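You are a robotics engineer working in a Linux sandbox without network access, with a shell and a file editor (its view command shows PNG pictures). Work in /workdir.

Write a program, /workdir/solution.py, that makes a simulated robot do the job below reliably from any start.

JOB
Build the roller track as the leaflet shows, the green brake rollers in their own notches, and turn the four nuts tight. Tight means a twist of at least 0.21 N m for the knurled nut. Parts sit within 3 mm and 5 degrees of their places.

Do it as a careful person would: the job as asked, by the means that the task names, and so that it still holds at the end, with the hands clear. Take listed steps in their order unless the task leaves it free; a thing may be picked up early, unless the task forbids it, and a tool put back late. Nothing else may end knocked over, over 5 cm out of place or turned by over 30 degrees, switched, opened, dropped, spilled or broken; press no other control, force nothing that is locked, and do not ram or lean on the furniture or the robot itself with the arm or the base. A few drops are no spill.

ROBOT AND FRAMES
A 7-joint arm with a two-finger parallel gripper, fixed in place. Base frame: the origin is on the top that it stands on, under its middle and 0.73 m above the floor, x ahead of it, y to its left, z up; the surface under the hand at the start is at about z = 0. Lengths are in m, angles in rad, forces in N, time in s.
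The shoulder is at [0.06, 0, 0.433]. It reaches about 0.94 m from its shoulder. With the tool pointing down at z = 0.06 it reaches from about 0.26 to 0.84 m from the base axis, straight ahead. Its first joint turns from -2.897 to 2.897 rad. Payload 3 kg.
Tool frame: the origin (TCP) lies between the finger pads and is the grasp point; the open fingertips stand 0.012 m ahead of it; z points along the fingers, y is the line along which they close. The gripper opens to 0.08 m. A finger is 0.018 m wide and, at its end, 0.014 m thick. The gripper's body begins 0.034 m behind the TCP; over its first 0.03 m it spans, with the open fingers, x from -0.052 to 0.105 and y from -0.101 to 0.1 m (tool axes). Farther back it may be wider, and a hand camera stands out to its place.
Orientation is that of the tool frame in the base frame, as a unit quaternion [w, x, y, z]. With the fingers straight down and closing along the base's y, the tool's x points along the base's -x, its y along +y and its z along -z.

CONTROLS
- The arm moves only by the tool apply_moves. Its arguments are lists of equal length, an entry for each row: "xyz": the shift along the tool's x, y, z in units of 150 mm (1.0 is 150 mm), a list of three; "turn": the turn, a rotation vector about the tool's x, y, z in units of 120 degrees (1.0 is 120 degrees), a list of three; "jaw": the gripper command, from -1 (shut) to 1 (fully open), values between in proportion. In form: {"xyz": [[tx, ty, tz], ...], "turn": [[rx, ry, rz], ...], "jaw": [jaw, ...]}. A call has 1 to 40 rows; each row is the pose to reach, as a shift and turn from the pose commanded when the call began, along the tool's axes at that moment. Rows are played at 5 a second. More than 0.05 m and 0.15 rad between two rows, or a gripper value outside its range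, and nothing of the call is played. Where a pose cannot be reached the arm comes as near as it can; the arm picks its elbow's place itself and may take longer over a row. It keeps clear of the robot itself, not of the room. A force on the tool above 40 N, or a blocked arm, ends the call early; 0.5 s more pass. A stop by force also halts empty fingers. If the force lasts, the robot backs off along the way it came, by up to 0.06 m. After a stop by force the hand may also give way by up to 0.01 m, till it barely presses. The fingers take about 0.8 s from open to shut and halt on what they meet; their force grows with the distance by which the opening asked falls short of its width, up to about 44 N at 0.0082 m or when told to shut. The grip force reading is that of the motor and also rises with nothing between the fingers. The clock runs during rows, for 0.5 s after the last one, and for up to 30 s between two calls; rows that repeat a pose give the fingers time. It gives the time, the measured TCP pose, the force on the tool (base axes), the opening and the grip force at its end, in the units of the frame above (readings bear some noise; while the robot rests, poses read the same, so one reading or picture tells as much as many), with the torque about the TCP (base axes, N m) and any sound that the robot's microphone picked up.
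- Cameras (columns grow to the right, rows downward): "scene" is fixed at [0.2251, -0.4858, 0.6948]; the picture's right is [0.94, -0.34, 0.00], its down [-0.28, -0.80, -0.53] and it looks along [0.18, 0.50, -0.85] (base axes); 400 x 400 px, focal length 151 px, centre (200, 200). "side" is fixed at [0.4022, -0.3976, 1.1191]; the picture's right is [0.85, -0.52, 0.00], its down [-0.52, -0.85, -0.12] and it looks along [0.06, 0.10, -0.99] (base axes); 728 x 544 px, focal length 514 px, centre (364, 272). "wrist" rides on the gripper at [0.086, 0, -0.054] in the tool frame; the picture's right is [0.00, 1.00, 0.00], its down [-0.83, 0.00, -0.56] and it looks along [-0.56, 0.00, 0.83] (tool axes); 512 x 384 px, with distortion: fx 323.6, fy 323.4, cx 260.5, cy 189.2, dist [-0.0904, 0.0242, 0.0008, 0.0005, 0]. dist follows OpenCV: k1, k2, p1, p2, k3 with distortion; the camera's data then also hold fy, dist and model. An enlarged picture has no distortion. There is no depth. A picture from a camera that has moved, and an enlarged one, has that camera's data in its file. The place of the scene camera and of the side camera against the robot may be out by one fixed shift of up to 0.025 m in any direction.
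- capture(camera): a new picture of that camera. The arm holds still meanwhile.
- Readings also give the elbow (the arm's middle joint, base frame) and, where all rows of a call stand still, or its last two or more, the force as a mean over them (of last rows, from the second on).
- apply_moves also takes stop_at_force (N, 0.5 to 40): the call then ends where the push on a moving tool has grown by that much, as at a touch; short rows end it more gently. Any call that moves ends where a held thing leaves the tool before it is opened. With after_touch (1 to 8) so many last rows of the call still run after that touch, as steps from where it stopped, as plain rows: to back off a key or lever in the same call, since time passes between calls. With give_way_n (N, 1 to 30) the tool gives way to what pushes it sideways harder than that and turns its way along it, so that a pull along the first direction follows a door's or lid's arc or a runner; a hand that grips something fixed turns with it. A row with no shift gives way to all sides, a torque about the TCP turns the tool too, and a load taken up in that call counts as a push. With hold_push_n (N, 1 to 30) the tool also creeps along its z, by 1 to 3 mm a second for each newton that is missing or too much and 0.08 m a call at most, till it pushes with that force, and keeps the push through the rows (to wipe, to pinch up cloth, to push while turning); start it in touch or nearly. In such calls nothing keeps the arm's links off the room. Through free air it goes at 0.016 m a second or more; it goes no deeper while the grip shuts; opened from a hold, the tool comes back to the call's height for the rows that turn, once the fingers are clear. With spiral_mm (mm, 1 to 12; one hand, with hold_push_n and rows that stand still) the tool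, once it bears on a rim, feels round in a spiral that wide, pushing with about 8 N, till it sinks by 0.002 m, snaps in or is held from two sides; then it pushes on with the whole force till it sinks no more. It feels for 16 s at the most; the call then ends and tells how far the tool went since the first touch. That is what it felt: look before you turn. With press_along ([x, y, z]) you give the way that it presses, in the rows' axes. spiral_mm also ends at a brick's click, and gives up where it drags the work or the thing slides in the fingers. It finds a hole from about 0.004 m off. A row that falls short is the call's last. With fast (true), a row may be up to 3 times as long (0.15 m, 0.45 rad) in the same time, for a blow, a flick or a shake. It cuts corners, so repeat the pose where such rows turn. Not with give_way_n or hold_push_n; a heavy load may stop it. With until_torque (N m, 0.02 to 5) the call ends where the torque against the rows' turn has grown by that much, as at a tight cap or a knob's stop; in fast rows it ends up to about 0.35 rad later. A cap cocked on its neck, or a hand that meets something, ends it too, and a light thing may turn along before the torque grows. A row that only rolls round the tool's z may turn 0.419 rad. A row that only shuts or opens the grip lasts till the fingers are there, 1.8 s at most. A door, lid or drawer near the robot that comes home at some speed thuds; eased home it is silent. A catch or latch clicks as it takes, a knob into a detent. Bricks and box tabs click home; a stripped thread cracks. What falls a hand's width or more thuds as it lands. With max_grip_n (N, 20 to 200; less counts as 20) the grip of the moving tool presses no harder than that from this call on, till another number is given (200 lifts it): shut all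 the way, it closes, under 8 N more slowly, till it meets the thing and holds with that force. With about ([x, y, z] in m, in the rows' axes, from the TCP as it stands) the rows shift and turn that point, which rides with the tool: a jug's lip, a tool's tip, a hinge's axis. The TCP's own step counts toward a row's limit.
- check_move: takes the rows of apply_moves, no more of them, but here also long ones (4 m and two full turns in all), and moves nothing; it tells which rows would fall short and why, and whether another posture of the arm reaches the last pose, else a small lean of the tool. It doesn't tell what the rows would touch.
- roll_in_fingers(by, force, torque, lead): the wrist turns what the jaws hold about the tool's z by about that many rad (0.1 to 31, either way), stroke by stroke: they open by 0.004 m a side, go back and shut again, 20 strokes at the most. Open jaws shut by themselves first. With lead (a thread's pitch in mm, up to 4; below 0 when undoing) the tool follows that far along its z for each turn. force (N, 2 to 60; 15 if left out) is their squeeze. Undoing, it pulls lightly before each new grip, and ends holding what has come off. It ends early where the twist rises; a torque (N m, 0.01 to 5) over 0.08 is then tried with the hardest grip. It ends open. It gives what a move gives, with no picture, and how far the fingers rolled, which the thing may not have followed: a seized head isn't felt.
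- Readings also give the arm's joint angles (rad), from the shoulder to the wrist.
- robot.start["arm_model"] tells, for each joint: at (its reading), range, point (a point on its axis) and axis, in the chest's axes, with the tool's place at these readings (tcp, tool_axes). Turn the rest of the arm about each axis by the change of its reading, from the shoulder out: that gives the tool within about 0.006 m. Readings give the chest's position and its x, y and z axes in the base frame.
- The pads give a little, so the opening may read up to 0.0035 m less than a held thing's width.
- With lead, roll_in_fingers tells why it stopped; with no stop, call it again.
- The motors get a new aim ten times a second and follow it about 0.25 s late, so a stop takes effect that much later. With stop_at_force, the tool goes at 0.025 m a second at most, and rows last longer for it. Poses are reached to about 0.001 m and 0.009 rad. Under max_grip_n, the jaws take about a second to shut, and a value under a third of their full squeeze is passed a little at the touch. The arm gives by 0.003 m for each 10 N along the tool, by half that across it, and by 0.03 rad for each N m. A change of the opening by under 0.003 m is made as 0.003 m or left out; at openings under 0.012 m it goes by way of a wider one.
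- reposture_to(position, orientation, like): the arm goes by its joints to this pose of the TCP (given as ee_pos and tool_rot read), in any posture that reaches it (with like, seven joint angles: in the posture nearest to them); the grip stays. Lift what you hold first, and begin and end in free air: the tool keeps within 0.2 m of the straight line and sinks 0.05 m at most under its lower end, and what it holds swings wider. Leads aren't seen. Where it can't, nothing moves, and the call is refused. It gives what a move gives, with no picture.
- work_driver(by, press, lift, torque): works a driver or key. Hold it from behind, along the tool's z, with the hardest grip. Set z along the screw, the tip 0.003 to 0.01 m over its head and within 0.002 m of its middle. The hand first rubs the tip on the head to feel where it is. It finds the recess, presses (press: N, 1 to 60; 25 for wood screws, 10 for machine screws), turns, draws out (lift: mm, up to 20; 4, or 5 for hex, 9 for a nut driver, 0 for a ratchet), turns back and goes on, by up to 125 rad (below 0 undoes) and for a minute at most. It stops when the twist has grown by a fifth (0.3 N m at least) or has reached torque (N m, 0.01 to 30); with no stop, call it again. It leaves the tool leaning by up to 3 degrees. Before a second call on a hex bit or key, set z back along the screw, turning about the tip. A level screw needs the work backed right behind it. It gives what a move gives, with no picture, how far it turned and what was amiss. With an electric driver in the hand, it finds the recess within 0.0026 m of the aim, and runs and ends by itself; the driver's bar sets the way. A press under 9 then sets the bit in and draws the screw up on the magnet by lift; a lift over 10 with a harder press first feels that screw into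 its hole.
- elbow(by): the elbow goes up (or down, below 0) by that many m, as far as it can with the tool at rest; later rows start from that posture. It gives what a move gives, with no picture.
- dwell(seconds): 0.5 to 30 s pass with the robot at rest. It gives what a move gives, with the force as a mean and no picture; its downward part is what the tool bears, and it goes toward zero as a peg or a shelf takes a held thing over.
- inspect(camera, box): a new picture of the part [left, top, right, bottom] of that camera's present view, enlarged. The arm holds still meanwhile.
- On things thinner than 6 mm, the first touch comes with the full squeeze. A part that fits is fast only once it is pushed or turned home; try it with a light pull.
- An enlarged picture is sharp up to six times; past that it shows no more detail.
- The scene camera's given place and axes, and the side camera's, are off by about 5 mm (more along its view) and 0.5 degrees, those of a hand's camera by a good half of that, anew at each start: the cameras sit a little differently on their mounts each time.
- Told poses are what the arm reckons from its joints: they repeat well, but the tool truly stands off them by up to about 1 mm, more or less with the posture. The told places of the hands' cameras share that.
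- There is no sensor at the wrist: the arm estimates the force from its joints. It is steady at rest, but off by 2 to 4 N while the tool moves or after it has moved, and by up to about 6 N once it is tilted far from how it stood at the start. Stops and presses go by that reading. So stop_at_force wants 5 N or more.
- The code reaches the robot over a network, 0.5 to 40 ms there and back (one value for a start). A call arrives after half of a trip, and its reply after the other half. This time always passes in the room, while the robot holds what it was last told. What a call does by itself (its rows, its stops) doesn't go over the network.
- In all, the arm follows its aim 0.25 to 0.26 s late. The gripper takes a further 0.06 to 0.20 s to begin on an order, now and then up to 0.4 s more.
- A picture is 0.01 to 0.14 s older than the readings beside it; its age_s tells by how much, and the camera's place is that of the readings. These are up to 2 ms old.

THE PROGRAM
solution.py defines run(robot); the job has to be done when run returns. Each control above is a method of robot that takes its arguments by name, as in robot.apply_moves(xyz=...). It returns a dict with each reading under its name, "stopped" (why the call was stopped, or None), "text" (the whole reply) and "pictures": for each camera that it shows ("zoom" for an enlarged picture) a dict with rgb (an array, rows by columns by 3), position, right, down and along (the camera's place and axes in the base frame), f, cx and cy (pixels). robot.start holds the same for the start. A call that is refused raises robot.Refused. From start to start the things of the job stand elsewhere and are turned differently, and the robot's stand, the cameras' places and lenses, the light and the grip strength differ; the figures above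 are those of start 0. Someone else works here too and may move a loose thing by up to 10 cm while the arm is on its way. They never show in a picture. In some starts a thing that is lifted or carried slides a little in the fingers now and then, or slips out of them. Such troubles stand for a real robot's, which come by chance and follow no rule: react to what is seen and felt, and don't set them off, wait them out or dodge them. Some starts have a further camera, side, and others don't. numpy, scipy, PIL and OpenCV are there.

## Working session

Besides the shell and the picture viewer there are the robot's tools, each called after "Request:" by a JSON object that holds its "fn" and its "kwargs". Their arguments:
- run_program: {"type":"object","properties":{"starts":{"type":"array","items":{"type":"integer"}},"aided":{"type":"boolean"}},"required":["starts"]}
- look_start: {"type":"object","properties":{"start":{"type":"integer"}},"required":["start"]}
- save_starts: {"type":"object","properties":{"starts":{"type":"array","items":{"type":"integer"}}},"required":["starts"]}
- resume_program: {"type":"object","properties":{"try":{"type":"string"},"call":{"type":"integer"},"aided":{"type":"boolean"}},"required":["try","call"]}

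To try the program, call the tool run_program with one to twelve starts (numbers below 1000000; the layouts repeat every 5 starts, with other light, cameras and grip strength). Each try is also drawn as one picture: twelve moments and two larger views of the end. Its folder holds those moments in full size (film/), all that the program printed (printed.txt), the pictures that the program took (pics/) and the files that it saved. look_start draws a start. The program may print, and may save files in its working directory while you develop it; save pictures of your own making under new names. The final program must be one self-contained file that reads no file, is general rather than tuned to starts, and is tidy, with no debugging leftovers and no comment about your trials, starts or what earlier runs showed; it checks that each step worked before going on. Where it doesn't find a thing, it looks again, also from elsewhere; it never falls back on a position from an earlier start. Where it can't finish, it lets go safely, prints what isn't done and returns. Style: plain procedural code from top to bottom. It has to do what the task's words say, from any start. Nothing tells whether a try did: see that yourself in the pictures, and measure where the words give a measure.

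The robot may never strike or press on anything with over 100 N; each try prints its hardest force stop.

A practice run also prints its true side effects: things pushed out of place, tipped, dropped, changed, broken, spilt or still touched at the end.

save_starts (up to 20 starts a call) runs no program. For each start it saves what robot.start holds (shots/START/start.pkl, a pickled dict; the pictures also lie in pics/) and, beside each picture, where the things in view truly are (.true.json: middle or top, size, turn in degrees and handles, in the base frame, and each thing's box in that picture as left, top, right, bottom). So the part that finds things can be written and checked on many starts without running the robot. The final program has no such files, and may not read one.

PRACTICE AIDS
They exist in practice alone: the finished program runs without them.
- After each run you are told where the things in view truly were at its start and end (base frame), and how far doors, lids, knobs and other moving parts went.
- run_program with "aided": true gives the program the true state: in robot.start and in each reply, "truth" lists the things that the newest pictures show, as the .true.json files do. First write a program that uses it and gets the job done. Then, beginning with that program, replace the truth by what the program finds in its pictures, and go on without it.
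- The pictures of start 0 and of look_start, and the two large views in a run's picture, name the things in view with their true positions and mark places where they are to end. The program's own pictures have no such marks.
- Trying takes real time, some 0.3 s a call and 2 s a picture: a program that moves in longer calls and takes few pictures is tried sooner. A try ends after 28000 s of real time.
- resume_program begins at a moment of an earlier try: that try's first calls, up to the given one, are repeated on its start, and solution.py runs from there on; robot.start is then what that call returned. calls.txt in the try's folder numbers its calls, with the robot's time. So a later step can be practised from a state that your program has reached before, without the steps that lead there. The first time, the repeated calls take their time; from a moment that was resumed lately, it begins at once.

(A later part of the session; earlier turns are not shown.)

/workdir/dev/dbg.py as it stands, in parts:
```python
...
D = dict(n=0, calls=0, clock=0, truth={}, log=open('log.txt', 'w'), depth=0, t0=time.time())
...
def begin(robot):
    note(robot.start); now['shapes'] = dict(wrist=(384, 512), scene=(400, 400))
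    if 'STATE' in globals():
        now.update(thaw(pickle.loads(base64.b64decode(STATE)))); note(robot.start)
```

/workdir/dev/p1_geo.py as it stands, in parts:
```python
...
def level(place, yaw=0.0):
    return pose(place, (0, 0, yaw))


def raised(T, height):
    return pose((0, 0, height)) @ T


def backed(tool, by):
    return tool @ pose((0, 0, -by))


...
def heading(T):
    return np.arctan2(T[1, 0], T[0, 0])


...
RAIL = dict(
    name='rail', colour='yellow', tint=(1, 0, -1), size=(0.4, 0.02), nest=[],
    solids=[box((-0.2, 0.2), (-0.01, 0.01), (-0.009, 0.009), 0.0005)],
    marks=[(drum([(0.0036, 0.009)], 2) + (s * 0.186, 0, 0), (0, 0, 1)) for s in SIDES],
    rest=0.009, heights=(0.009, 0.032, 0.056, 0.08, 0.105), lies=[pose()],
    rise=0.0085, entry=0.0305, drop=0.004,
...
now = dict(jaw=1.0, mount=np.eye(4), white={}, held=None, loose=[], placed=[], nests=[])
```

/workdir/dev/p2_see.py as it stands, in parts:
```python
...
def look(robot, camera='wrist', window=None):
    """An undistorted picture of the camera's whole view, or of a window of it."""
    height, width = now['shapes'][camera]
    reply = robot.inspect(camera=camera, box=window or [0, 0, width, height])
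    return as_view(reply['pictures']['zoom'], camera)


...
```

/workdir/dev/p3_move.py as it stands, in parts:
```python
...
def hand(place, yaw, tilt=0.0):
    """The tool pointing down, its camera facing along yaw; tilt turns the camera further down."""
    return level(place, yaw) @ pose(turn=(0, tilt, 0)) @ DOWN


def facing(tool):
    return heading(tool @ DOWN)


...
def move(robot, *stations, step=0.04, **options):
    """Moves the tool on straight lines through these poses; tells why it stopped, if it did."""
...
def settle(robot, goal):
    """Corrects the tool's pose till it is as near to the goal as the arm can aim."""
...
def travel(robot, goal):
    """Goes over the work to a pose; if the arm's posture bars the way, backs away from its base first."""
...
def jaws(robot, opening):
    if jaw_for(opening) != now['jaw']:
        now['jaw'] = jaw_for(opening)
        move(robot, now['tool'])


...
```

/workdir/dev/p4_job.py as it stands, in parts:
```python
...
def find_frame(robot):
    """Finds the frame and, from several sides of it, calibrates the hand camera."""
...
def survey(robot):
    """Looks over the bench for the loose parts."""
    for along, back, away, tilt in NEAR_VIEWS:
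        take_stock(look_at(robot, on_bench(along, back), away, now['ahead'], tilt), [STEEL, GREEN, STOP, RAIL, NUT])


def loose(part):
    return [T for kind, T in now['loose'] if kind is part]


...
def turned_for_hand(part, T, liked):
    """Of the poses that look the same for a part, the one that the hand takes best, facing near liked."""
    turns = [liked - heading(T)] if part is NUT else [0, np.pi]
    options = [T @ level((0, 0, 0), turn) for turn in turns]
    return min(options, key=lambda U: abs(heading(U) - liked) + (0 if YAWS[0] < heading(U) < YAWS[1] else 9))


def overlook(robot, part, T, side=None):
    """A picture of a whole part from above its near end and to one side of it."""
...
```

```bash
cd /workdir; cat dev/p4_job.py
```

```text
# ---------------------------------------------------------------- finding things

# Views of the bench: the point looked at (along the frame and behind it), the distance and the tilt.
NEAR_VIEWS = [(0.33, -0.07, 0.4, 0.45), (0, -0.05, 0.45, 0.45), (-0.3, -0.05, 0.33, 0), (-0.46, -0.1, 0.33, 0)]
FAR_VIEWS = [(-0.37, -0.3, 0.42, 0.45), (0, -0.35, 0.42, 0.45), (0.25, -0.28, 0.4, 0.45), (0, 0.05, 0.3, 0.2)]


def on_bench(along, back, height=0.0):
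    return apply(bench(), (along, back, height))


def look_at(robot, target, away, yaw, tilt=0.0):
    """A picture of a target, from as near to the place asked for as the leaflet and the arm's reach allow."""
    tool = viewpoint(target, away, yaw, tilt)
    while clearance(apply(tool, HAND), leaflet()) < 0.015:
        tool = pose(-0.005 * bench()[:3, 1]) @ tool
    travel(robot, within_reach(tool))
    return look(robot)


def frames_in(view):
    return [raised(between(*guess), -0.02) for guess in guesses(view, FRAME, 0.02, [])]


def find_frame(robot):
    """Finds the frame and, from several sides of it, calibrates the hand camera."""
    hints = [T[:3, 3] for T in frames_in(look(robot, 'scene'))]
    sweep = [np.array([np.cos(a), np.sin(a), 0]) * 0.55 for a in (-0.4, -1.0, 0.2, 0.8)]
    sides = ((0.08, 0.3, -2.3, 0.3), (-0.05, 0.24, -QUARTER, 0), (0.1, 0.22, 0, 0), (-0.11, 0.22, 0, 0))
    for place in hints + sweep:
        tool = within_reach(viewpoint(place, 0.45, QUARTER, 0.45))
        move(robot, *[raised(T, max(0.0, 0.38 - T[2, 3])) for T in (now['tool'], tool)])
        views = [look(robot)]
        for rough in frames_in(views[0]):
            now['frame'], agreement = fit(views[:1], FRAME, rough, (0.03, 0.03, 0.01, 0, 0, 0.1))
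            if agreement < 0.5:
                continue
            now['ahead'] = heading(now['frame']) % np.pi - QUARTER
            now['ahead'] += np.pi if now['ahead'] < YAWS[1] - np.pi else 0
            for along, away, turn, tilt in sides:
                views.append(look_at(robot, on_bench(along, 0, 0.03), away, now['ahead'] + turn, tilt))
            flips = [level((*now['frame'][:2, 3], 0), heading(now['frame']) + turn) for turn in (0, np.pi)]
            best = max(flips, key=lambda T: calibrate(views, T)[1])
            now['frame'], agreement = calibrate(views, best)
            if agreement > 0.8:
                return True
            now['mount'] = np.eye(4)
            break
    return False


def read_leaflet(robot):
    """The notches of the green rollers, counted from the end stop."""
    for along, back, away, turn in ((0, 0.23, 0.42, 0), (0.15, 0.2, 0.36, 0.2), (-0.15, 0.2, 0.36, -0.2), (0.3, 0.3, 0.5, -0.5)):
        view = look_at(robot, on_bench(along, back, 0.12), away, now['ahead'] + turn)
        for uv in drawings(view)[:4]:
            notches = read_drawing(look_closer(robot, view, uv))
            if notches:
                return notches
    return None


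def survey(robot):
    """Looks over the bench for the loose parts."""
    for along, back, away, tilt in NEAR_VIEWS:
        take_stock(look_at(robot, on_bench(along, back), away, now['ahead'], tilt), [STEEL, GREEN, STOP, RAIL, NUT])


def loose(part):
    return [T for kind, T in now['loose'] if kind is part]


def forget(part, T):
    now['loose'] = [(kind, U) for kind, U in now['loose'] if kind is not part or not overlap(part, T, U)]


def next_of(part):
    """The loose part to fetch next: the outermost, but a green roller leaves room for leaning over the next."""
    spans = [norm(T[:2, 3] - SHOULDER[:2]) for T in loose(part)]
    return loose(part)[int(np.argmin(spans) if part is GREEN else np.argmax(spans))] if spans else None


def turned_for_hand(part, T, liked):
    """Of the poses that look the same for a part, the one that the hand takes best, facing near liked."""
    turns = [liked - heading(T)] if part is NUT else [0, np.pi]
    options = [T @ level((0, 0, 0), turn) for turn in turns]
    return min(options, key=lambda U: abs(heading(U) - liked) + (0 if YAWS[0] < heading(U) < YAWS[1] else 9))


def overlook(robot, part, T, side=None):
    """A picture of a whole part from above its near end and to one side of it."""
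    T = turned_for_hand(part, level(T[:3, 3], heading(T)), now['ahead'] - (0 if part is NUT else 0.7))
    if side is None:
        to_frame, to_robot = np.sign(apply(inv(T), [now['frame'][:3, 3], SHOULDER])[:, 1])
        side = -0.05 * to_frame if part is RAIL else 0.09 * to_frame if part is STOP else -0.04 * to_robot
    eye = apply(T, (-part['size'][0] / 2 - 0.045, side, max(0.18, 0.6 * part['size'][0])))
    return look_at(robot, eye, 0, heading(T))


def locate(robot, part, hint):
    """The pose of a part that lies near the hint as it was laid out, and a close picture of it."""
    for _ in range(3):
        view = overlook(robot, part, hint)
        forget(part, hint)
        known = loose(part)
        take_stock(view, [part])
        new = [T for T in loose(part) if not any(overlap(part, T, U) for U in known)]
        if not new:
            break
        found = min(new, key=lambda T: distance(T, hint))
        if distance(found, hint) < 0.025 and in_sight(view, ends(part, found)):
            forget(part, found)
            return found, [view]
        hint = found
    return None, None


def examine(robot, part, hint):
    """The pose of a part that may lie anyhow near the hint, and pictures from both of its sides."""
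    length = part['size'][0]
    for _ in range(3):
        views = [overlook(robot, part, hint, side * (0.055 + 0.1 * length)) for side in SIDES]
        found = detect_astray(views, part, hint, 0.05 + length / 4, 0.45)
        if not found:
            break
        if distance(found[0], hint) < 0.04 and any(in_sight(view, ends(part, found[0])) for view in views):
            return found[0], views
        hint = found[0]
    return None, None


def search(robot, part, hint):
    """Like examine, for a part that has fallen or been moved: looks round the hint, then all over the bench."""
    hint = level((*hint[:2, 3], np.median(part['heights'])))
    aims = [(hint[:3, 3], 0.28 + part['size'][0] / 2, now['ahead'] + turn, 0) for turn in (0, -1.2)]
    aims += [(on_bench(along, back), away, now['ahead'], tilt) for along, back, away, tilt in NEAR_VIEWS + FAR_VIEWS]
    for aim_at in aims:
        sightings = detect_astray([look_at(robot, *aim_at)], part, hint, 1.5, 0.35)[:3]
        for sighting in sorted(sightings, key=lambda T: distance(T, hint)):
            found, views = examine(robot, part, sighting)
            if found is not None:
                return found, views
    return None, None


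# ---------------------------------------------------------------- picking up and setting down

def in_fingers(part, held):
    """A held part's pose in the tool's axes, centred and squared by the fingers."""
    axis = held[:3, 2] if part is NUT else held[:3, 0] * -np.sign(held[0, 0])
    pitch = np.arctan2(-axis[0], -axis[2]) if part is NUT else np.arctan2(axis[2], -axis[0])
    return pose(held[:3, 3] * (1, 0, 1)) @ DOWN @ pose(turn=(0, pitch, 0))


def upright_tilt(held):
    """The hand's tilt that brings a held nut as near to upright as it can, and the nut's tilt then."""
    pitch = np.arctan2(-held[0, 2], -held[2, 2])
    tilt = np.clip(-pitch, -0.5, 0.8)
    return tilt, abs(pitch + tilt)


def nut_grips(T):
    """The ways to take a nut; steep ones reach in under the robot's stand, or turn a fallen nut over."""
    turns = np.radians(np.arange(0, 360, 5 if abs(T[2, 2]) > 0.95 else 180))
    for yaw, tilt in itertools.product(np.arctan2(T[1, 2], T[0, 2]) + turns, both_ways(0.15, 0.3, 0.4, 0.5, 0.6) + [0.7, 0.8]):
        for short in (0.004, 0.008, 0.0105) if abs(tilt) > 0.2 else [0]:
            place = apply(level(T[:3, 3], yaw), (short * np.sign(tilt), 0, NUT['rise'] + 0.004 * abs(tilt)))
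            tool = hand(place, yaw, tilt)
            yield 2 * abs(tilt) + 50 * short + 6 * max(0.3, upright_tilt(inv(tool) @ T)[1]), tool


def long_grips(part, T):
    """The ways to take any other part: a roller at a slant, a rail off its middle."""
    leans, tilts, shifts, lifts = [0], [0], [0], [0]
    if is_roller(part):
        leans, tilts = both_ways(0.12, 0.25, 0.38, 0.46, 0.54), both_ways(0.12, 0.2, 0.28)
    if part is RAIL:
        shifts, lifts = both_ways(0.02, 0.036, 0.05, 0.07), (0, 0.003)
    for turn, lean, tilt, shift, lift in itertools.product((0, np.pi), leans, tilts, shifts, lifts):
        tool = T @ level((shift, 0, lift), turn) @ pose(turn=(lean, 0, 0)) @ hand((0, 0, part['rise']), 0, tilt)
        yield abs(lean) + 2 * abs(tilt) + 3 * abs(shift) + 20 * lift, tool


def room_for(tool, opening, around):
    """How far the hand stays from these obstacles."""
    near = [block for block in around if clearance(tool[None, :3, 3], [block]) < 0.15]
    fingers = dots(finger_solids(opening), 0.008)
    return min(clearance(apply(tool, HAND), near) - 0.002, clearance(apply(tool, fingers), near))


def handiest(robot, options, width, around):
    """Of (cost, tool's pose) options, the best that has room and can be reached, and the opening for it."""
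    around = around + blocks(np.eye(4), STAND)
    ranked = []
    for cost, tool in options:
        if YAWS[0] < facing(tool) < YAWS[1]:
            cost += strain(tool) + 0.05 * abs(facing(tool) - now['ahead'] + 0.4)
            for spare, room in itertools.product((0.012, 0.007, 0.004), (0.002, 0, -0.003)):
                ranked.append((cost + 0.0006 / spare - 60 * room, tool, width + spare, room))
    refused = []
    for _, tool, opening, room in sorted(ranked, key=lambda option: option[0]):
        if len(refused) < 150 and not any(tool is other for other in refused) and room_for(tool, opening, around) > room:
            if reachable(robot, backed(tool, 0.035), tool):
                return tool, opening
            refused.append(tool)
    return None, None


def pick(robot, part, expected, views):
    """Takes a located part, after a last look from just above it; tells whether the fingers had it."""
    around = obstacles()
    options = nut_grips(expected) if part is NUT else long_grips(part, expected)
    goal, opening = handiest(robot, options, part['size'][1], around)
    if goal is None or not travel(robot, backed(goal, 0.035)):
        return False
    if at_rest(part, expected):
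        start = level((*expected[:2, 3], part['rest']), heading(expected))
        T, agreement = fit([look(robot)], part, start, np.multiply(part['play'], (1, 1, 0, 1, 0, 1)), around, 0.006)
    else:
        T, agreement = fit(views + [look(robot)], part, expected, part['stray'], around, 0.006)
    if agreement < (0.35 if distance(T, expected) < 0.004 else 0.6):
        return False
    goal = pose(T[:3, 3] - expected[:3, 3]) @ goal if part is NUT else T @ inv(expected) @ goal
    jaws(robot, opening)
    settle(robot, backed(goal, 0.03))
    move(robot, goal, step=0.004, stop_at_force=9)
    if distance(now['tool'], goal) < 0.004:
        jaws(robot, 0)
        now['held'] = dict(part=part, pose=in_fingers(part, inv(now['tool']) @ T))
        if holding():
            move(robot, raised(now['tool'], 0.012), backed(raised(now['tool'], 0.012), 0.02))
            return True
        now['held'] = None
        jaws(robot, max(opening, now['width'] + 0.006))
    move(robot, backed(now['tool'], 0.035))
    return False


def let_go(robot):
    """Opens the fingers just enough, and draws them straight out."""
    part = now['held']['part']
    jaws(robot, part['size'][1] + (0.004 if is_roller(part) else 0.009))
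    now['held'] = None
    move(robot, backed(now['tool'], 0.03), step=0.015)
    jaws(robot, 0.08)


def resting_places():
    """The ways to stand the held nut on the bench where the rails have lain, as upright as can be."""
    held = now['held']['pose']
    tilt = upright_tilt(held)[0]
    for rail in [T for part, T in now['nests'] if part is RAIL and T[2, 3] < 0.02]:
        for along, turn in itertools.product(both_ways(0.06, 0.12), np.arange(8) * np.pi / 4):
            tool = hand(apply(rail, (along, 0, 0)), heading(rail) + turn, tilt)
            lowest = apply(tool @ held, np.vstack(NUT['solids']))[:, 2].min()
            cost = abs(np.sin(turn)) + abs(norm(tool[:2, 3]) - 0.55) + 0.1 * abs(facing(tool))
            yield cost, raised(tool, -lowest)


def set_down(robot):
    """Sets the held part down where it can be gripped anew, and tells where that is."""
    held = now['held']
    goal = handiest(robot, resting_places(), NUT['size'][1], obstacles())[0] if held['part'] is NUT else None
    if goal is None:
        goal = turned_for_hand(held['part'], held['origin'], facing(now['tool'])) @ inv(held['pose'])
    above = raised(goal, held['part']['entry'] + 0.01)
    if travel(robot, above) and holding() and settle(robot, above):
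        lower(robot, goal[2, 3] - 0.003, step=0.002)
    place = now['tool'] @ held['pose']
    let_go(robot)
    return level((*place[:2, 3], held['part']['rest']), heading(place))


# ---------------------------------------------------------------- putting in

def see_held(view):
    """Measures how the held part has slid or swung in the fingers."""
    part = now['held']['part']
    expected = now['tool'] @ now['held']['pose']
    for sunk, pitch in itertools.product((0, 0.01), both_ways(0.15)):
        T, agreement = fit([view], part, raised(expected, -sunk) @ pose(turn=(0, pitch, 0)), part['slide'], slack=0.008)
        if agreement > 0.55:
            shift, turn = difference(expected, T)
            if max(norm(shift), 0.06 * norm(turn)) > part['blur']:
                now['held']['pose'] = inv(now['tool']) @ T
            return


def aim(view, seat):
    """The tool's pose that puts the held part into its seat, by a picture of both."""
    see_held(view)
    held = now['held']
    in_front = obstacles()[len(FRAME['solids']):] + blocks(now['tool'] @ held['pose'], held['part']['solids'])
    frame, agreement = fit([view], FRAME, now['frame'], (0.0002, 0.0002, 0, 0, 0, 0.0003), in_front, 0.002)
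    return (frame if agreement > 0.6 else now['frame']) @ seat @ inv(held['pose'])


def feel_in(robot, part, height):
    """Presses lightly and feels round for the seat; a rail with one end on its stud swings about that end."""
    press = dict(hold_push_n=12, press_along=(-now['tool'][2, :3]).tolist())
    if part is not RAIL or now['tool'][2, 3] > height + 0.025:
        move(robot, now['tool'], now['tool'], spiral_mm=3 if part is RAIL else 6, **press)
    if part is RAIL and holding() and now['tool'][2, 3] > height + part['drop']:
        see_held(look(robot))
        holes = apply(now['tool'] @ now['held']['pose'], [mark.mean(0) for mark, _ in part['marks']])
        pivot = holes[holes[:, 2].argmin()]
        turns = np.repeat([1, 2, 1, 0, -1, -2, -1, 0], 3) * 0.009
        move(robot, *[level(pivot, turn) @ pose(-pivot) @ now['tool'] for turn in turns], **press)


def insert(robot, seat):
    """Carries the held part to a seat, given in the frame's axes, and lowers it in."""
    part = now['held']['part']
    liked = now['ahead'] - (QUARTER if part is RAIL else 0)
    seat = inv(now['frame']) @ turned_for_hand(part, now['frame'] @ seat, liked)
    for _ in range(3 if part is RAIL else 2):
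        if not travel(robot, within_reach(over(now['frame'] @ seat @ inv(now['held']['pose'])))) or not holding():
            return False
        goal = aim(look(robot), seat)
        above = raised(goal, part['entry'] + 0.004)
        move(robot, above, step=0.02)
        if holding() and settle(robot, above):
            lower(robot, goal[2, 3] - part['drop'] - 0.002)
            if holding() and now['tool'][2, 3] > goal[2, 3] + part['drop']:
                feel_in(robot, part, goal[2, 3])
            off = now['tool'][:3, 3] - goal[:3, 3]
            square = part is NUT or abs(facing(now['tool']) - facing(goal)) < 0.025
            if holding() and abs(off[2]) < part['drop'] and norm(off[:2]) < 0.006 and square:
                return True
        if not holding():
            return False
        if move(robot, raised(now['tool'], above[2, 3] - now['tool'][2, 3]), step=0.004, stop_at_force=20) and part is NUT:
            return holding()
    return False


def sits_right(robot, part, seat):
    """Checks in a picture, and failing that from farther off, that a part lies in its seat."""
    goal = now['frame'] @ seat
    play = (0.0005, 0.0005, 0.005, 0, 0, 0) if part is NUT else (0 if part is RAIL else 0.003, 0.003, 0.003, 0, 0.03, 0.03)
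    others = [block for block in obstacles() if part is not NUT or clearance(goal[None, :3, 3], [block]) > 0]
    for afar in (part is STOP, True):
        view = overlook(robot, part, goal) if afar else look(robot)
        T, agreement = fit([view], dict(part, tint=None) if part is NUT else part, goal, play, others, 0.003)
        shift, turn = difference(goal, T)
        if agreement > 0.5 and np.abs(shift).max() < (0.0025 if part is NUT else 0.004) and norm(turn) < 0.05:
            return True
    return False


def stroke_at(seat):
    """The hand's headings at both ends of a stroke; beside the end stop the fingers have room to one side only."""
    along, across = seat[:2, 3]
    if along < 0:
        return now['ahead'] + SWING, now['ahead'] - SWING
    middle = now['ahead'] - np.sign(across) * (SWING / 2 + 0.05)
    return middle + SWING / 2, middle - SWING / 2


def spin(robot, stroke):
    """One quick stroke with a light grip, for a nut that still runs freely."""
    turns = np.linspace(0, stroke, 2 + int(stroke / 0.4)).tolist()
    rows = [(turn, 0.023) for turn in turns + turns[-1:]] + [(turn, 0.036) for turn in turns[::-1] + turns[:1]]
    note(robot.apply_moves(xyz=[[0, 0, 0]] * len(rows), jaw=[jaw_for(opening) for _, opening in rows],
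                           turn=[[0, 0, turn / np.radians(120)] for turn, _ in rows]))


def tighten(robot, seat):
    """Runs a nut down its stud till the twist has twice risen past what is asked, then turns it with the full grip.

    Tells whether the fingers found a nut there, and whether the twist was felt.
    """
    first, last = stroke_at(seat)
    start = hand(apply(now['frame'] @ seat, (0, 0, 0.008)), first)
    now['held'] = None
    jaws(robot, 0.036)
    felt = 0
    for turned in np.arange(0, 80, first - last):
        move(robot, start)
        if distance(now['tool'], start) > 0.002:
            settle(robot, start)
        if distance(now['tool'], start) > 0.004:
            continue
        if turned < 0.77 * 2 * np.pi * THREAD / PITCH:
            spin(robot, first - last)
            continue
        reply = note(robot.roll_in_fingers(by=first - last, force=20, torque=1.1 * TIGHT, lead=1000 * PITCH))
        felt += 'twist' in (reply['stopped'] or '')
        if felt == 2 or now['width'] < 0.02:
            break
    move(robot, start)
    settle(robot, start)
    jaws(robot, 0)
    there = now['width'] > 0.02
    if there:
        move(robot, *[now['tool'] @ pose(turn=(0, 0, turn)) for turn in np.linspace(0.04, 0.4, 10)])
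    jaws(robot, 0.036)
    move(robot, raised(now['tool'], 0.03), step=0.015)
    jaws(robot, 0.08)
    return there, felt == 2


def install(robot, part, seat):
    """Fetches a part of this kind and fits it; what is lost on the way is looked for and fetched again."""
    goal = now['frame'] @ seat
    hint = next_of(part)
    for attempt in range(12):
        jaws(robot, 0.08)
        hint, view = locate(robot, part, hint, astray=attempt > 0)
        if hint is None:
            return False
        if not pick(robot, part, hint, view):
            continue
        steep = part is NUT and now['held']['pose'][2, 2] > -0.98
        if steep or not insert(robot, raised(seat, THREAD if part is NUT else 0)):
            hint = set_down(robot) if holding() else level((*now['tool'][:2, 3], part['rest']), facing(now['tool']))
            now['held'] = None
            continue
        hint = goal
        if part is NUT:
            there, tight = tighten(robot, seat)
            if there:
                seated = sits_right(robot, part, seat)
                now['placed'].append((part, goal))
                return tight and seated
        else:
            let_go(robot)
            if sits_right(robot, part, seat):
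                now['placed'].append((part, goal))
                return True
    return False


# ---------------------------------------------------------------- the job

def steps(greens):
    """The leaflet's steps, each a list of parts with their seats in the frame's axes."""
    order = range(8) if max(greens) >= 7 - min(greens) else range(7, -1, -1)
    rollers = [(GREEN if k in greens else STEEL, level((NOTCHES[k], 0, 0.036), QUARTER)) for k in order]
    stop = [(STOP, level((SLOT, 0, 0.049), QUARTER))]
    rails = [(RAIL, level((0, s * 0.081, WALL_TOP + 0.009))) for s in SIDES]
    rails.sort(key=lambda rail: -(inv(bench()) @ now['frame'] @ rail[1])[1, 3])
    nuts = [(NUT, level((x, y, 0.071))) for x, y in STUDS]
    return [rollers + stop, rails, nuts]


def build(robot):
    """Does the job, and tells what is left undone."""
    if not find_frame(robot):
        return ['everything, as the frame was not found']
    greens = read_leaflet(robot)
    if greens is None:
        return ['everything, as the leaflet could not be read']
    survey(robot)
    undone = []
    for step in steps(greens):
        blocked = bool(undone)
        undone += [part['name'] for part, seat in step if blocked or not install(robot, part, seat)]
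    travel(robot, within_reach(hand(on_bench(0, -0.12, 0.25), now['ahead'])))
    return undone


def run(robot):
    note(robot.start)
    now['shapes'] = {camera: shot['rgb'].shape[:2] for camera, shot in robot.start['pictures'].items()}
    try:
        undone = build(robot)
    except robot.Refused as refusal:
        undone = [f'all that follows a refused call ({refusal})']
        if holding():
            set_down(robot)
    print('Not done: ' + ', '.join(undone) if undone else 'The track is built and its nuts are tight.')
```

```bash
cd /workdir; cat build.sh; cat dev/dbg.py; cat dev/t_h.py; cat dev/t_r.py; cat dev/sub.py; cat lg; cat dev/off.py; cat dev/show.py
```

```text
#!/bin/bash
# build.sh [dbg [trial.py [statefile]]]
cd /workdir
cat dev/p1_geo.py dev/p2_see.py dev/p3_move.py dev/p4_job.py > solution.py
if [ "$1" = dbg ]; then cat dev/dbg.py >> solution.py
  [ -n "$2" ] && cat "$2" >> solution.py
  [ -n "$3" ] && echo "STATE = '$(base64 -w0 $3)'" >> solution.py
fi
python3 -m pyflakes solution.py 2>/dev/null | head; python3 -c "import ast;ast.parse(open('solution.py').read())"


# ================================================================ DEV ONLY
import pickle, base64, time, traceback
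np.set_printoptions(precision=4, suppress=True, linewidth=170)
PARTS = {p['name']: p for p in (STEEL, GREEN, STOP, RAIL, NUT)}
D = dict(n=0, calls=0, clock=0, truth={}, log=open('log.txt', 'w'), depth=0, t0=time.time())
def desc(T): return None if T is None else np.r_[T[:3,3]*1e3,np.degrees(Rotation.from_matrix(T[:3,:3]).as_euler('ZYX'))].round(1).tolist()
def log(*a): print(f"[{D['calls']:4d} {D['clock']:6.1f}]", ' ' * D['depth'], *a, file=D['log'], flush=True)
def freeze(o):
    if isinstance(o, dict):
        if 'solids' in o: return ('PART', o['name'])
        return {k: freeze(v) for k, v in o.items()}
    if isinstance(o, (list, tuple)): return type(o)(freeze(v) for v in o)
    return o
def thaw(o):
    if isinstance(o, tuple) and len(o) == 2 and isinstance(o[0], str) and o[0] == 'PART': return PARTS[o[1]]
    if isinstance(o, dict): return {k: thaw(v) for k, v in o.items()}
    if isinstance(o, (list, tuple)): return type(o)(thaw(v) for v in o)
    return o
def brief(o):
    if isinstance(o, np.ndarray): return str(desc(o)) if o.shape == (4, 4) else str(o.round(4).tolist()) if o.size < 8 else 'arr'
    if isinstance(o, dict): return o['name'] if 'solids' in o else f"view{o.get('n')}" if 'tone' in o else 'dict'
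    if isinstance(o, (list, tuple)): return '(' + ', '.join(brief(v) for v in o[:8]) + ')'
    if isinstance(o, (float, np.floating)): return f'{o:.4g}'
    return '' if isinstance(o, Spy) else str(o)
class Spy:
    def __init__(s, robot): s.r = robot; s.start = robot.start; s.Refused = robot.Refused
    def __getattr__(s, name):
        def call(**kw):
            r = getattr(s.r, name)(**kw); D['calls'] += 1
            if 'left the tool' in str(r.get('stopped')): print(D['calls'], 'DROP', now['held'] and now['held']['part']['name'], r['ee_pos'])
            D['calls'] += 0; D['clock'] = r.get('clock', D['clock']); D['reply'] = r
            if 'joint angles' in r and abs(r['joint angles'][4]) > D.get('j5', (0,))[0]: D['j5'] = (abs(r['joint angles'][4]), D['calls'])
            if r.get('truth') is not None: D['truth'] = r['truth']
            if name in ('apply_moves', 'roll_in_fingers', 'reposture_to', 'dwell'):
                opts = {k: v for k, v in kw.items() if k not in ('xyz', 'turn', 'jaw')}
                snd = [l for l in r['text'].split('\n') if 'sound' in l.lower() or 'heard' in l.lower()]
                w, x, y, z = r['tool_rot']; T = pose(r['ee_pos'], Rotation.from_quat([x, y, z, w]).as_rotvec())
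                log('.', name[:5], len(kw.get('xyz', [])), opts or '', desc(T @ DOWN), 'w', r['width'], 'F', r['ft_force'], 'q', np.round(r['joint angles'], 1).tolist() if len(kw.get('xyz', [])) > 4 else '', r['stopped'] or '', r.get('fingers rolled', ''), *snd)
            return r
        return call
_as_view = as_view
def as_view(shot, camera):
    v = _as_view(shot, camera); D['n'] += 1; v['n'] = D['n']
    if now['held'] and D['truth']:
        H = now['tool'] @ now['held']['pose']
        t = min(D['truth'], key=lambda t: norm(np.array(t['centre']) - H[:3, 3]))
        log('truth held', t['name'], 'minus belief', ((np.array(t['centre']) - H[:3, 3]) * 1e3).round(1).tolist(), 'yaw', t['yaw'], 'tilt', t.get('tilt'))
    T = now['tool']; x, y, z, w = Rotation.from_matrix(T[:3, :3]).as_quat()
    pickle.dump(dict(shot, state=dict(ee_pos=T[:3, 3], tool_rot=[w, x, y, z], width=now['width']), truth=D['truth'], which=camera, now=freeze(now)), open(f"v{D['n']:03d}.pkl", 'wb'))
    log('view', D['n'], camera)
    return v
def trace(name):
    f = globals().get(name)
    if f is None: return
    def g(*a, **k):
        loud = name not in QUIET
        if name == 'install': pickle.dump(freeze(now), open(f"s{D['calls']:04d}.state", 'wb'))
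        if loud: log(name, brief(a))
        D['depth'] += 1
        try: r = f(*a, **k)
        finally: D['depth'] -= 1
        if name == 'take_stock': log('stock', brief(a), [(p['name'][:5], [int(round(v)) for v in desc(T)[:4]]) for p, T in now['loose'] if p in a[1]] if False else '; '.join(f"{p['name'][:5]} {[int(round(v)) for v in desc(T)[:4]]}" for p, T in now['loose'] if any(p is q for q in a[1])))
        elif name == 'fit':
            if D.get('stack', [''])[-1] not in ('detect', 'see_held', 'detect_astray'): log('fit', brief(a[:3]), '->', brief(r))
        elif name == 'see_held': log('held', desc(now['tool'] @ now['held']['pose']), 'in', desc(DOWN @ now['held']['pose']))
        elif name == 'handiest': log('handiest', r[0] is not None and desc(r[0] @ DOWN), r[1])
        elif name != 'detect': log('<-', name, brief(r))
        if name in SHOW and r is False: D['bad'] = D.get('bad', 0) + 1
        if D.get('bad', 0) > globals().get('MAXBAD', 6): D['bad'] = 0; raise RuntimeError('too many failures')
        if name in SHOW and not (r is True or (name == 'tighten' and all(r)) or name == 'read_leaflet'): print(f"{D['calls']} {name} {brief(a)[3:45]} -> {brief(r)[:30]}")
        return r
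    def h(*a, **k):
        st = D.setdefault('stack', [''])
        if name == 'fit': return g(*a, **k)
        st.append(name)
        try: return g(*a, **k)
        finally: st.pop()
    globals()[name] = h
QUIET = ('fit', 'take_stock', 'detect', 'calibrate', 'see_held', 'aim', 'settle', 'read_drawing', 'handiest')
SHOW = ('search', 'set_down', 'feel_in', 'find_frame', 'read_leaflet', 'install', 'pick', 'insert', 'tighten', 'sits_right')
for _n in 'find_frame read_leaflet read_drawing calibrate survey locate search examine detect_astray pick handiest aim insert feel_in set_down sits_right tighten install fit take_stock detect see_held'.split(): trace(_n)
_run = run
def run(robot):
    spy = Spy(robot)
    try:
        if 'trial' in globals(): trial(spy)
        else: _run(spy)
    except Exception:
        traceback.print_exc(file=D['log']); print(traceback.format_exc().strip().split('\n')[-1][:200])
    print('clock', D['clock'], 'calls', D['calls'], 'views', D['n'], 'real', round(time.time() - D['t0']), 'j5', D.get('j5'))
    D['log'].flush()
def begin(robot):
    note(robot.start); now['shapes'] = dict(wrist=(384, 512), scene=(400, 400))
    if 'STATE' in globals():
        now.update(thaw(pickle.loads(base64.b64decode(STATE)))); note(robot.start)
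def truth_of(robot, name):
    look(robot)
    return [(t['centre'], t['yaw'], t['tilt']) for t in D['truth'] if name in t['name'] and t['centre'][0] < .5][:1]
def trial(robot):
    begin(robot)
    find_frame(robot); survey(robot)
    home = turned_for_hand(RAIL, min(loose(RAIL), key=lambda T: T[1, 3]), 0)
    T = home
    for k, (lean, rise, gap, push, up) in enumerate([(0.52, 0.0115, 0.003, 0.025, 0.0), (0.52, 0.0085, 0.003, 0.025, 0.0), (0.52, 0.0085, 0.005, 0.025, 0.0), (0.52, 0.0065, 0.005, 0.025, 0.0), (0.52, 0.0085, -0.006, 0.05, 0.0), (0.52, 0.0085, -0.012, 0.05, 0.0), (0.62, 0.0085, -0.006, 0.05, 0.0)]):
        way = -1
        tool = hand((*T[:2, 3], 0.009 + rise), heading(T))
        jaws(robot, 0.035)
        travel(robot, backed(tool, 0.03)); settle(robot, backed(tool, 0.03)); move(robot, tool, step=0.01)
        jaws(robot, 0); w = now['width']
        goal = level((*home[:2, 3], 0.04), heading(home)) @ pose(turn=(-way * lean, 0, 0)) @ DOWN
        move(robot, raised(now['tool'], 0.02), goal); settle(robot, goal)
        lower(robot, 0.018); z = now['tool'][2, 3]
        look(robot)
        if gap > 0: jaws(robot, w + gap)
        else: now['jaw'] = jaw_for(w - gap)
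        look(robot)
        shift = level((0, 0, 0), heading(T))[:3, :3] @ (0, way * push, up)
        move(robot, pose(shift) @ now['tool'], step=0.003 if gap > 0 else 0.01)
        look(robot)
        move(robot, raised(now['tool'], 0.03))
        jaws(robot, 0.08)
        move(robot, raised(now['tool'], 0.06))
        overlook(robot, RAIL, home)
        t = truth_of(robot, 'rail')
        print((lean, rise, gap), w, round(z, 4), D['n'], t)
        T = level(t[0][0], np.radians(t[0][1]))
def trial(robot):
    begin(robot)
    todo = sum(steps([1, 4]), [])[len(now['placed']):]
    while todo and install(robot, *todo[0]): todo.pop(0)
    print('left', len(todo))
def sub(path, pairs):
    s=open(path).read()
    for a,b in pairs:
        assert s.count(a)==1,(path,a,s.count(a))
        s=s.replace(a,b)
    open(path,'w').write(s)
#!/bin/bash
# lg run from to [width]
awk -v a=$2 -v b=$3 '{n=substr($0,2,4)+0; if (substr($0,1,1)=="[" && n>=a && n<=b) print}' /workdir/runs/$1*/log.txt | sed -e 's/, /,/g' -e 's/the force on the tool changed.*/TOUCH/' -e "s/{'stop_at_force': \([0-9]*\)}/s\1/" -e 's/  */ /g' -e "s/ q $//" | cut -c1-${4:-170}
import sys,pickle,time,glob
sys.path.insert(0,'/workdir/dev')
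from mont import mont
for f in ('p1_geo','p2_see','p3_move','p4_job'):
    try: exec(open(f'/workdir/dev/{f}.py').read())
    except FileNotFoundError: pass
np.set_printoptions(precision=4,suppress=True,linewidth=170)
PARTS={p['name']:p for p in (STEEL,GREEN,STOP,RAIL,NUT)}
def thaw(o):
    if isinstance(o, tuple) and len(o) == 2 and isinstance(o[0], str) and o[0] == 'PART': return PARTS[o[1]]
    if isinstance(o, dict): return {k: thaw(v) for k, v in o.items()}
    if isinstance(o, (list, tuple)): return type(o)(thaw(v) for v in o)
    return o
def load(f,camera='wrist'):
    p=pickle.load(open(f,'rb'));st=p['state'];w,x,y,z=st['tool_rot']
    now['tool']=pose(st['ee_pos'],Rotation.from_quat([x,y,z,w]).as_rotvec());now['width']=st['width']
    if 'now' in p: now.update(thaw(p['now']))
    v=as_view(p,p.get('which',camera));v['truth']=p.get('truth');v['tool']=now['tool'];v['raw']=p
    return v
def canvas(v): return np.ascontiguousarray(np.clip(v['rgb'][...,::-1],0,255).astype(np.uint8))
def draw(im,v,part,T,col=(0,255,0),dots=False):
    for s in part['solids']+[m for m,_ in part['marks']]:
        h=silhouette(v,inv(v['camera'])@T,s)
        if h is not None: cv2.polylines(im,[np.round(h[1]*8).astype(np.int32)],True,col,1,cv2.LINE_AA,3)
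    if dots:
        P=edges(v,part,T,3,[])
        for u in P[1][P[3]]: cv2.circle(im,tuple(np.round(u*8).astype(int)),6,(0,0,255),-1,cv2.LINE_AA,3)
    return im
def desc(T): return np.r_[T[:3,3]*1e3,np.degrees(Rotation.from_matrix(T[:3,:3]).as_euler('ZYX'))].round(1)
"""show.py out cols scale run:view[,view] ... : draws logged views with the known things"""
from off import *
out=[]
for a in sys.argv[4:]:
    r,ns=a.split(':');d=glob.glob(f'/workdir/runs/{r}*')[0] if not r.startswith('/') else r
    for n in ns.split(','):
        plain=n.endswith('p');n=int(n.rstrip('p'))
        v=load(f'{d}/v{n:03d}.pkl');im=canvas(v)
        try: nx=thaw(pickle.load(open(f'{d}/v{n+1:03d}.pkl','rb'))['now'])
        except FileNotFoundError: nx=now
        if not plain:
            for p,T in nx['loose']: draw(im,v,p,T,(0,255,0) if p is not GREEN else (255,255,0))
            for p,T in now['placed']: draw(im,v,p,T,(255,0,255))
            if now['held']: draw(im,v,now['held']['part'],v['tool']@(nx['held'] or now['held'])['pose'],(0,0,255))
        cv2.putText(im,f'{r}:{n}',(3,12),0,.45,(0,255,255),1);out.append(im)
mont(out,'/workdir/v/'+sys.argv[1],int(sys.argv[2]),float(sys.argv[3]))
```

```bash
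cd /workdir; sed -n '/^def locate/,/^# ---.*picking/p' dev/old5/p4_job.py; sed -n '/^def pick/,/^def let_go/p' dev/old5/p4_job.py; ls runs | tail -30; df -h /workdir | tail -1
```

```text
def locate(robot, part, hint, astray):
    """The pose of a loose part near the hint, or else wherever one is found, and a close picture of it."""
    if hint is None:
        hint = search(robot, part, now['frame'])
    for _ in range(8):
        if hint is None:
            break
        view = overlook(robot, part, hint)
        forget(part, hint)
        found = newly_seen(view, part, hint, astray)
        if found is None and not astray:
            found = newly_seen(view, part, hint, astray=True)
        if found is None:
            hint, astray = search(robot, part, hint), True
        elif distance(found, hint) < 0.025 and in_sight(view, ends(part, found)):
            return found, view
        else:
            hint = found
    return None, None


# ---------------------------------------------------------------- picking up and setting down
def pick(robot, part, expected, first_view):
    """Takes a located part, after a last look from just above it."""
    options = nut_grips(expected) if part is NUT else long_grips(part, expected)
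    goal, opening = handiest(robot, options, part['size'][1], obstacles(expected))
    if goal is None or not travel(robot, backed(goal, 0.035)):
        return False
    view = look(robot)
    T, agreement = (fit_resting(view, part, expected)
                    or fit([first_view, view], part, expected, part['stray'], obstacles(expected), 0.006))
    if agreement < (0.35 if distance(T, expected) < 0.004 else 0.6):
        return False
    goal = pose(T[:3, 3] - expected[:3, 3]) @ goal if part is NUT else T @ inv(expected) @ goal
    jaws(robot, opening)
    settle(robot, backed(goal, 0.03))
    move(robot, goal, step=0.004, stop_at_force=9)
    if distance(now['tool'], goal) < 0.004:
        jaws(robot, 0)
        now['held'] = dict(part=part, pose=in_fingers(part, inv(now['tool']) @ T), origin=T)
        if holding():
            now['nests'].append((part, T))
            forget(part, expected)
            move(robot, raised(now['tool'], 0.012), backed(raised(now['tool'], 0.012), 0.02))
            return True
        now['held'] = None
        jaws(robot, max(opening, now['width'] + 0.006))
    move(robot, backed(now['tool'], 0.035))
    return False


def let_go(robot):
028_start13
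028_start14
028_start15
028_start16
028_start17
028_start18
028_start19
028_start20
029_start14
030_start21
030_start22
030_start23
030_start24
030_start25
030_start26
030_start27
030_start28
031_start27
032_start0
033_start29
033_start30
033_start31
033_start32
033_start33
033_start34
033_start35
033_start36
034_start0
035_start0
036_start0
/dev/vda        252G  3.8G   78G   5% /
```

```bash
cd /workdir; for r in runs/028_* runs/030_* runs/033_*; do echo "== $r"; grep -h "DROP\|Not done\|built\|too many" $r/printed.txt | cut -c1-150; done; cat runs/036_start0/printed.txt | cut -c1-200; cd dev; python3 show.py a.png 5 0.6 036:11p,12p,13p,14p,15p,41p,42p,43p,44p,45p
```

```text
== runs/028_start11
RuntimeError: too many failures
== runs/028_start12
RuntimeError: too many failures
== runs/028_start13
twist 0.03; twist 0.07; twist -0.06; twist 0.19; twist 0.32; twist -0.04; twist -0.18; twist -0.14; twist 0.01; twist 0.08; twist 0.25; twist 0.24; tw
== runs/028_start14
Not done: nut
== runs/028_start15
RuntimeError: too many failures
== runs/028_start16
twist 0.44; twist 0.38; twist 0.08; twist 0.04; twist 0.05; twist 0.01; twist 0; twist 0.06; twist 0.01; twist 0.03; twist -0.08; twist 0.03; twist 0.
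== runs/028_start17
twist 0.21; twist 0.13; twist 0.37; twist 0.34; twist -0.05; twist 0.01; twist -0.06; twist 0.06; twist 0.02; twist 0.02; twist -0.01; twist 0.05; twi
== runs/028_start18
Not done: nut, nut, nut, nut
== runs/028_start19
Not done: nut, nut, nut, nut
== runs/028_start20
Not done: nut, nut, nut, nut
== runs/030_start21
RuntimeError: too many failures
== runs/030_start22
32 DROP steel roller [0.7835, -0.2087, 0.0622]
RuntimeError: too many failures
== runs/030_start23
RuntimeError: too many failures
== runs/030_start24
110 DROP steel roller [0.1704, -0.2126, 0.065]
RuntimeError: too many failures
== runs/030_start25
RuntimeError: too many failures
== runs/030_start26
RuntimeError: too many failures
== runs/030_start27
RuntimeError: too many failures
== runs/030_start28
RuntimeError: too many failures
== runs/033_start29
271 DROP rail [0.6918, -0.3068, 0.1127]
452 DROP rail [0.6208, -0.2765, 0.1115]
RuntimeError: too many failures
== runs/033_start30
The track is built and its nuts are tight.
== runs/033_start31
The track is built and its nuts are tight.
== runs/033_start32
39 DROP steel roller [0.7448, -0.208, 0.1122]
131 DROP steel roller [0.2139, -0.2109, 0.0779]
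144 DROP steel roller [0.2801, -0.2085, 0.1117]
RuntimeError: too many failures
== runs/033_start33
The track is built and its nuts are tight.
== runs/033_start34
193 DROP green roller [0.8648, -0.2091, 0.0606]
Not done: steel roller, rail, rail, nut, nut, nut, nut
== runs/033_start35
The track is built and its nuts are tight.
== runs/033_start36
The track is built and its nuts are tight.
(0.52, 0.0115, 0.003) 0.0195 0.0229 15 [([0.33, -0.394, 0.009], 6.0, 0)]
(0.52, 0.0085, 0.003) 0.0195 0.0225 20 [([0.332, -0.401, 0.009], 6.0, 0)]
(0.52, 0.0085, 0.005) 0.0196 0.0224 25 [([0.33, -0.394, 0.009], 5.0, 0)]
(0.52, 0.0065, 0.005) 0.0196 0.0226 30 [([0.331, -0.394, 0.009], 6.0, 0)]
(0.52, 0.0085, -0.006) 0.0195 0.0224 35 [([0.33, -0.394, 0.009], 5.0, 0)]
(0.52, 0.0085, -0.012) 0.0196 0.0227 40 [([0.33, -0.393, 0.009], 6.0, 0)]
(0.62, 0.0085, -0.006) 0.0196 0.0253 45 [([0.329, -0.392, 0.009], 5.0, 0)]
clock 186.7 calls 147 views 45 real 196 j5 (1.267, 25)
```

View /workdir/v/a.png

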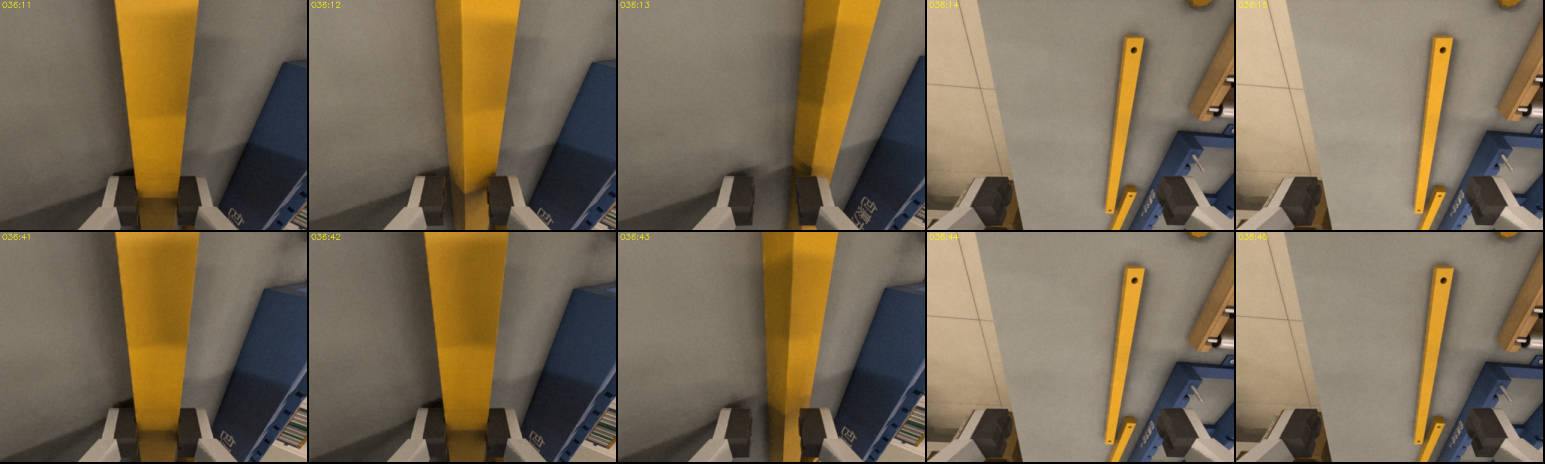

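```bash
cd /workdir; cat > dev/t_h.py <<'EOF'
def truth_of(robot, name):
    look(robot)
    return [(t['centre'], t['yaw'], t.get('tilt')) for t in D['truth'] if name in t['name'] and t['centre'][0] < .5][:1]
def trial(robot):
    begin(robot)
    find_frame(robot); survey(robot)
    home = turned_for_hand(RAIL, min(loose(RAIL), key=lambda T: T[1, 3]), 0)
    T = home
    for k, (d, press, upto) in enumerate([(0.004, 0.0015, 1.2), (0.004, 0.0015, 1.2), (0.0025, 0.0015, 1.2), (0.0025, 0.0015, 1.2), (0.006, 0.0015, 1.2), (0.006, 0.0015, 1.2), (0.004, 0.003, 1.2), (0.004, 0.003, 1.2)]):
        tool = hand((*T[:2, 3], 0.018), heading(T))
        jaws(robot, 0.045)
        travel(robot, backed(tool, 0.03)); settle(robot, backed(tool, 0.03)); move(robot, tool, step=0.01)
        jaws(robot, 0); w = now['width']
        wide, tall = (0.018, 0.02) if w < 0.0187 else (0.02, 0.018)
        way = 1 if k % 2 else -1
        base = level((*now['tool'][:2, 3], 0), facing(now['tool']))
        jaws(robot, 0.05)
        half = now['width'] / 2
        def at(a, up=0):
            y = wide / 2 - d * np.cos(a) + tall * np.sin(a)
            z = d * np.sin(a) + tall * np.cos(a)
            return base @ hand((0, way * (y - half), z + 0.012 - press + up), 0)
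        move(robot, raised(now['tool'], 0.02), at(0, 0.006)); settle(robot, at(0, 0.006))
        r = move(robot, at(0), step=0.002)
        F0 = D['reply']['ft_force']
        look(robot)
        r = move(robot, *[at(a) for a in np.linspace(0, upto / 2, 7)[1:]])
        F1 = D['reply']['ft_force']
        look(robot)
        r = move(robot, *[at(a) for a in np.linspace(upto / 2, upto, 7)[1:]])
        F2 = D['reply']['ft_force']
        look(robot)
        jaws(robot, 0.07)
        move(robot, raised(now['tool'], 0.03))
        jaws(robot, 0.08)
        move(robot, raised(now['tool'], 0.06))
        overlook(robot, RAIL, home)
        t = truth_of(robot, 'rail')
        print((d, press), w, F0[2], F1[2], F2[2], D['n'], t)
        T = level(t[0][0], np.radians(t[0][1]))
EOF
./build.sh dbg dev/t_h.py
```

```text
(no output)
```

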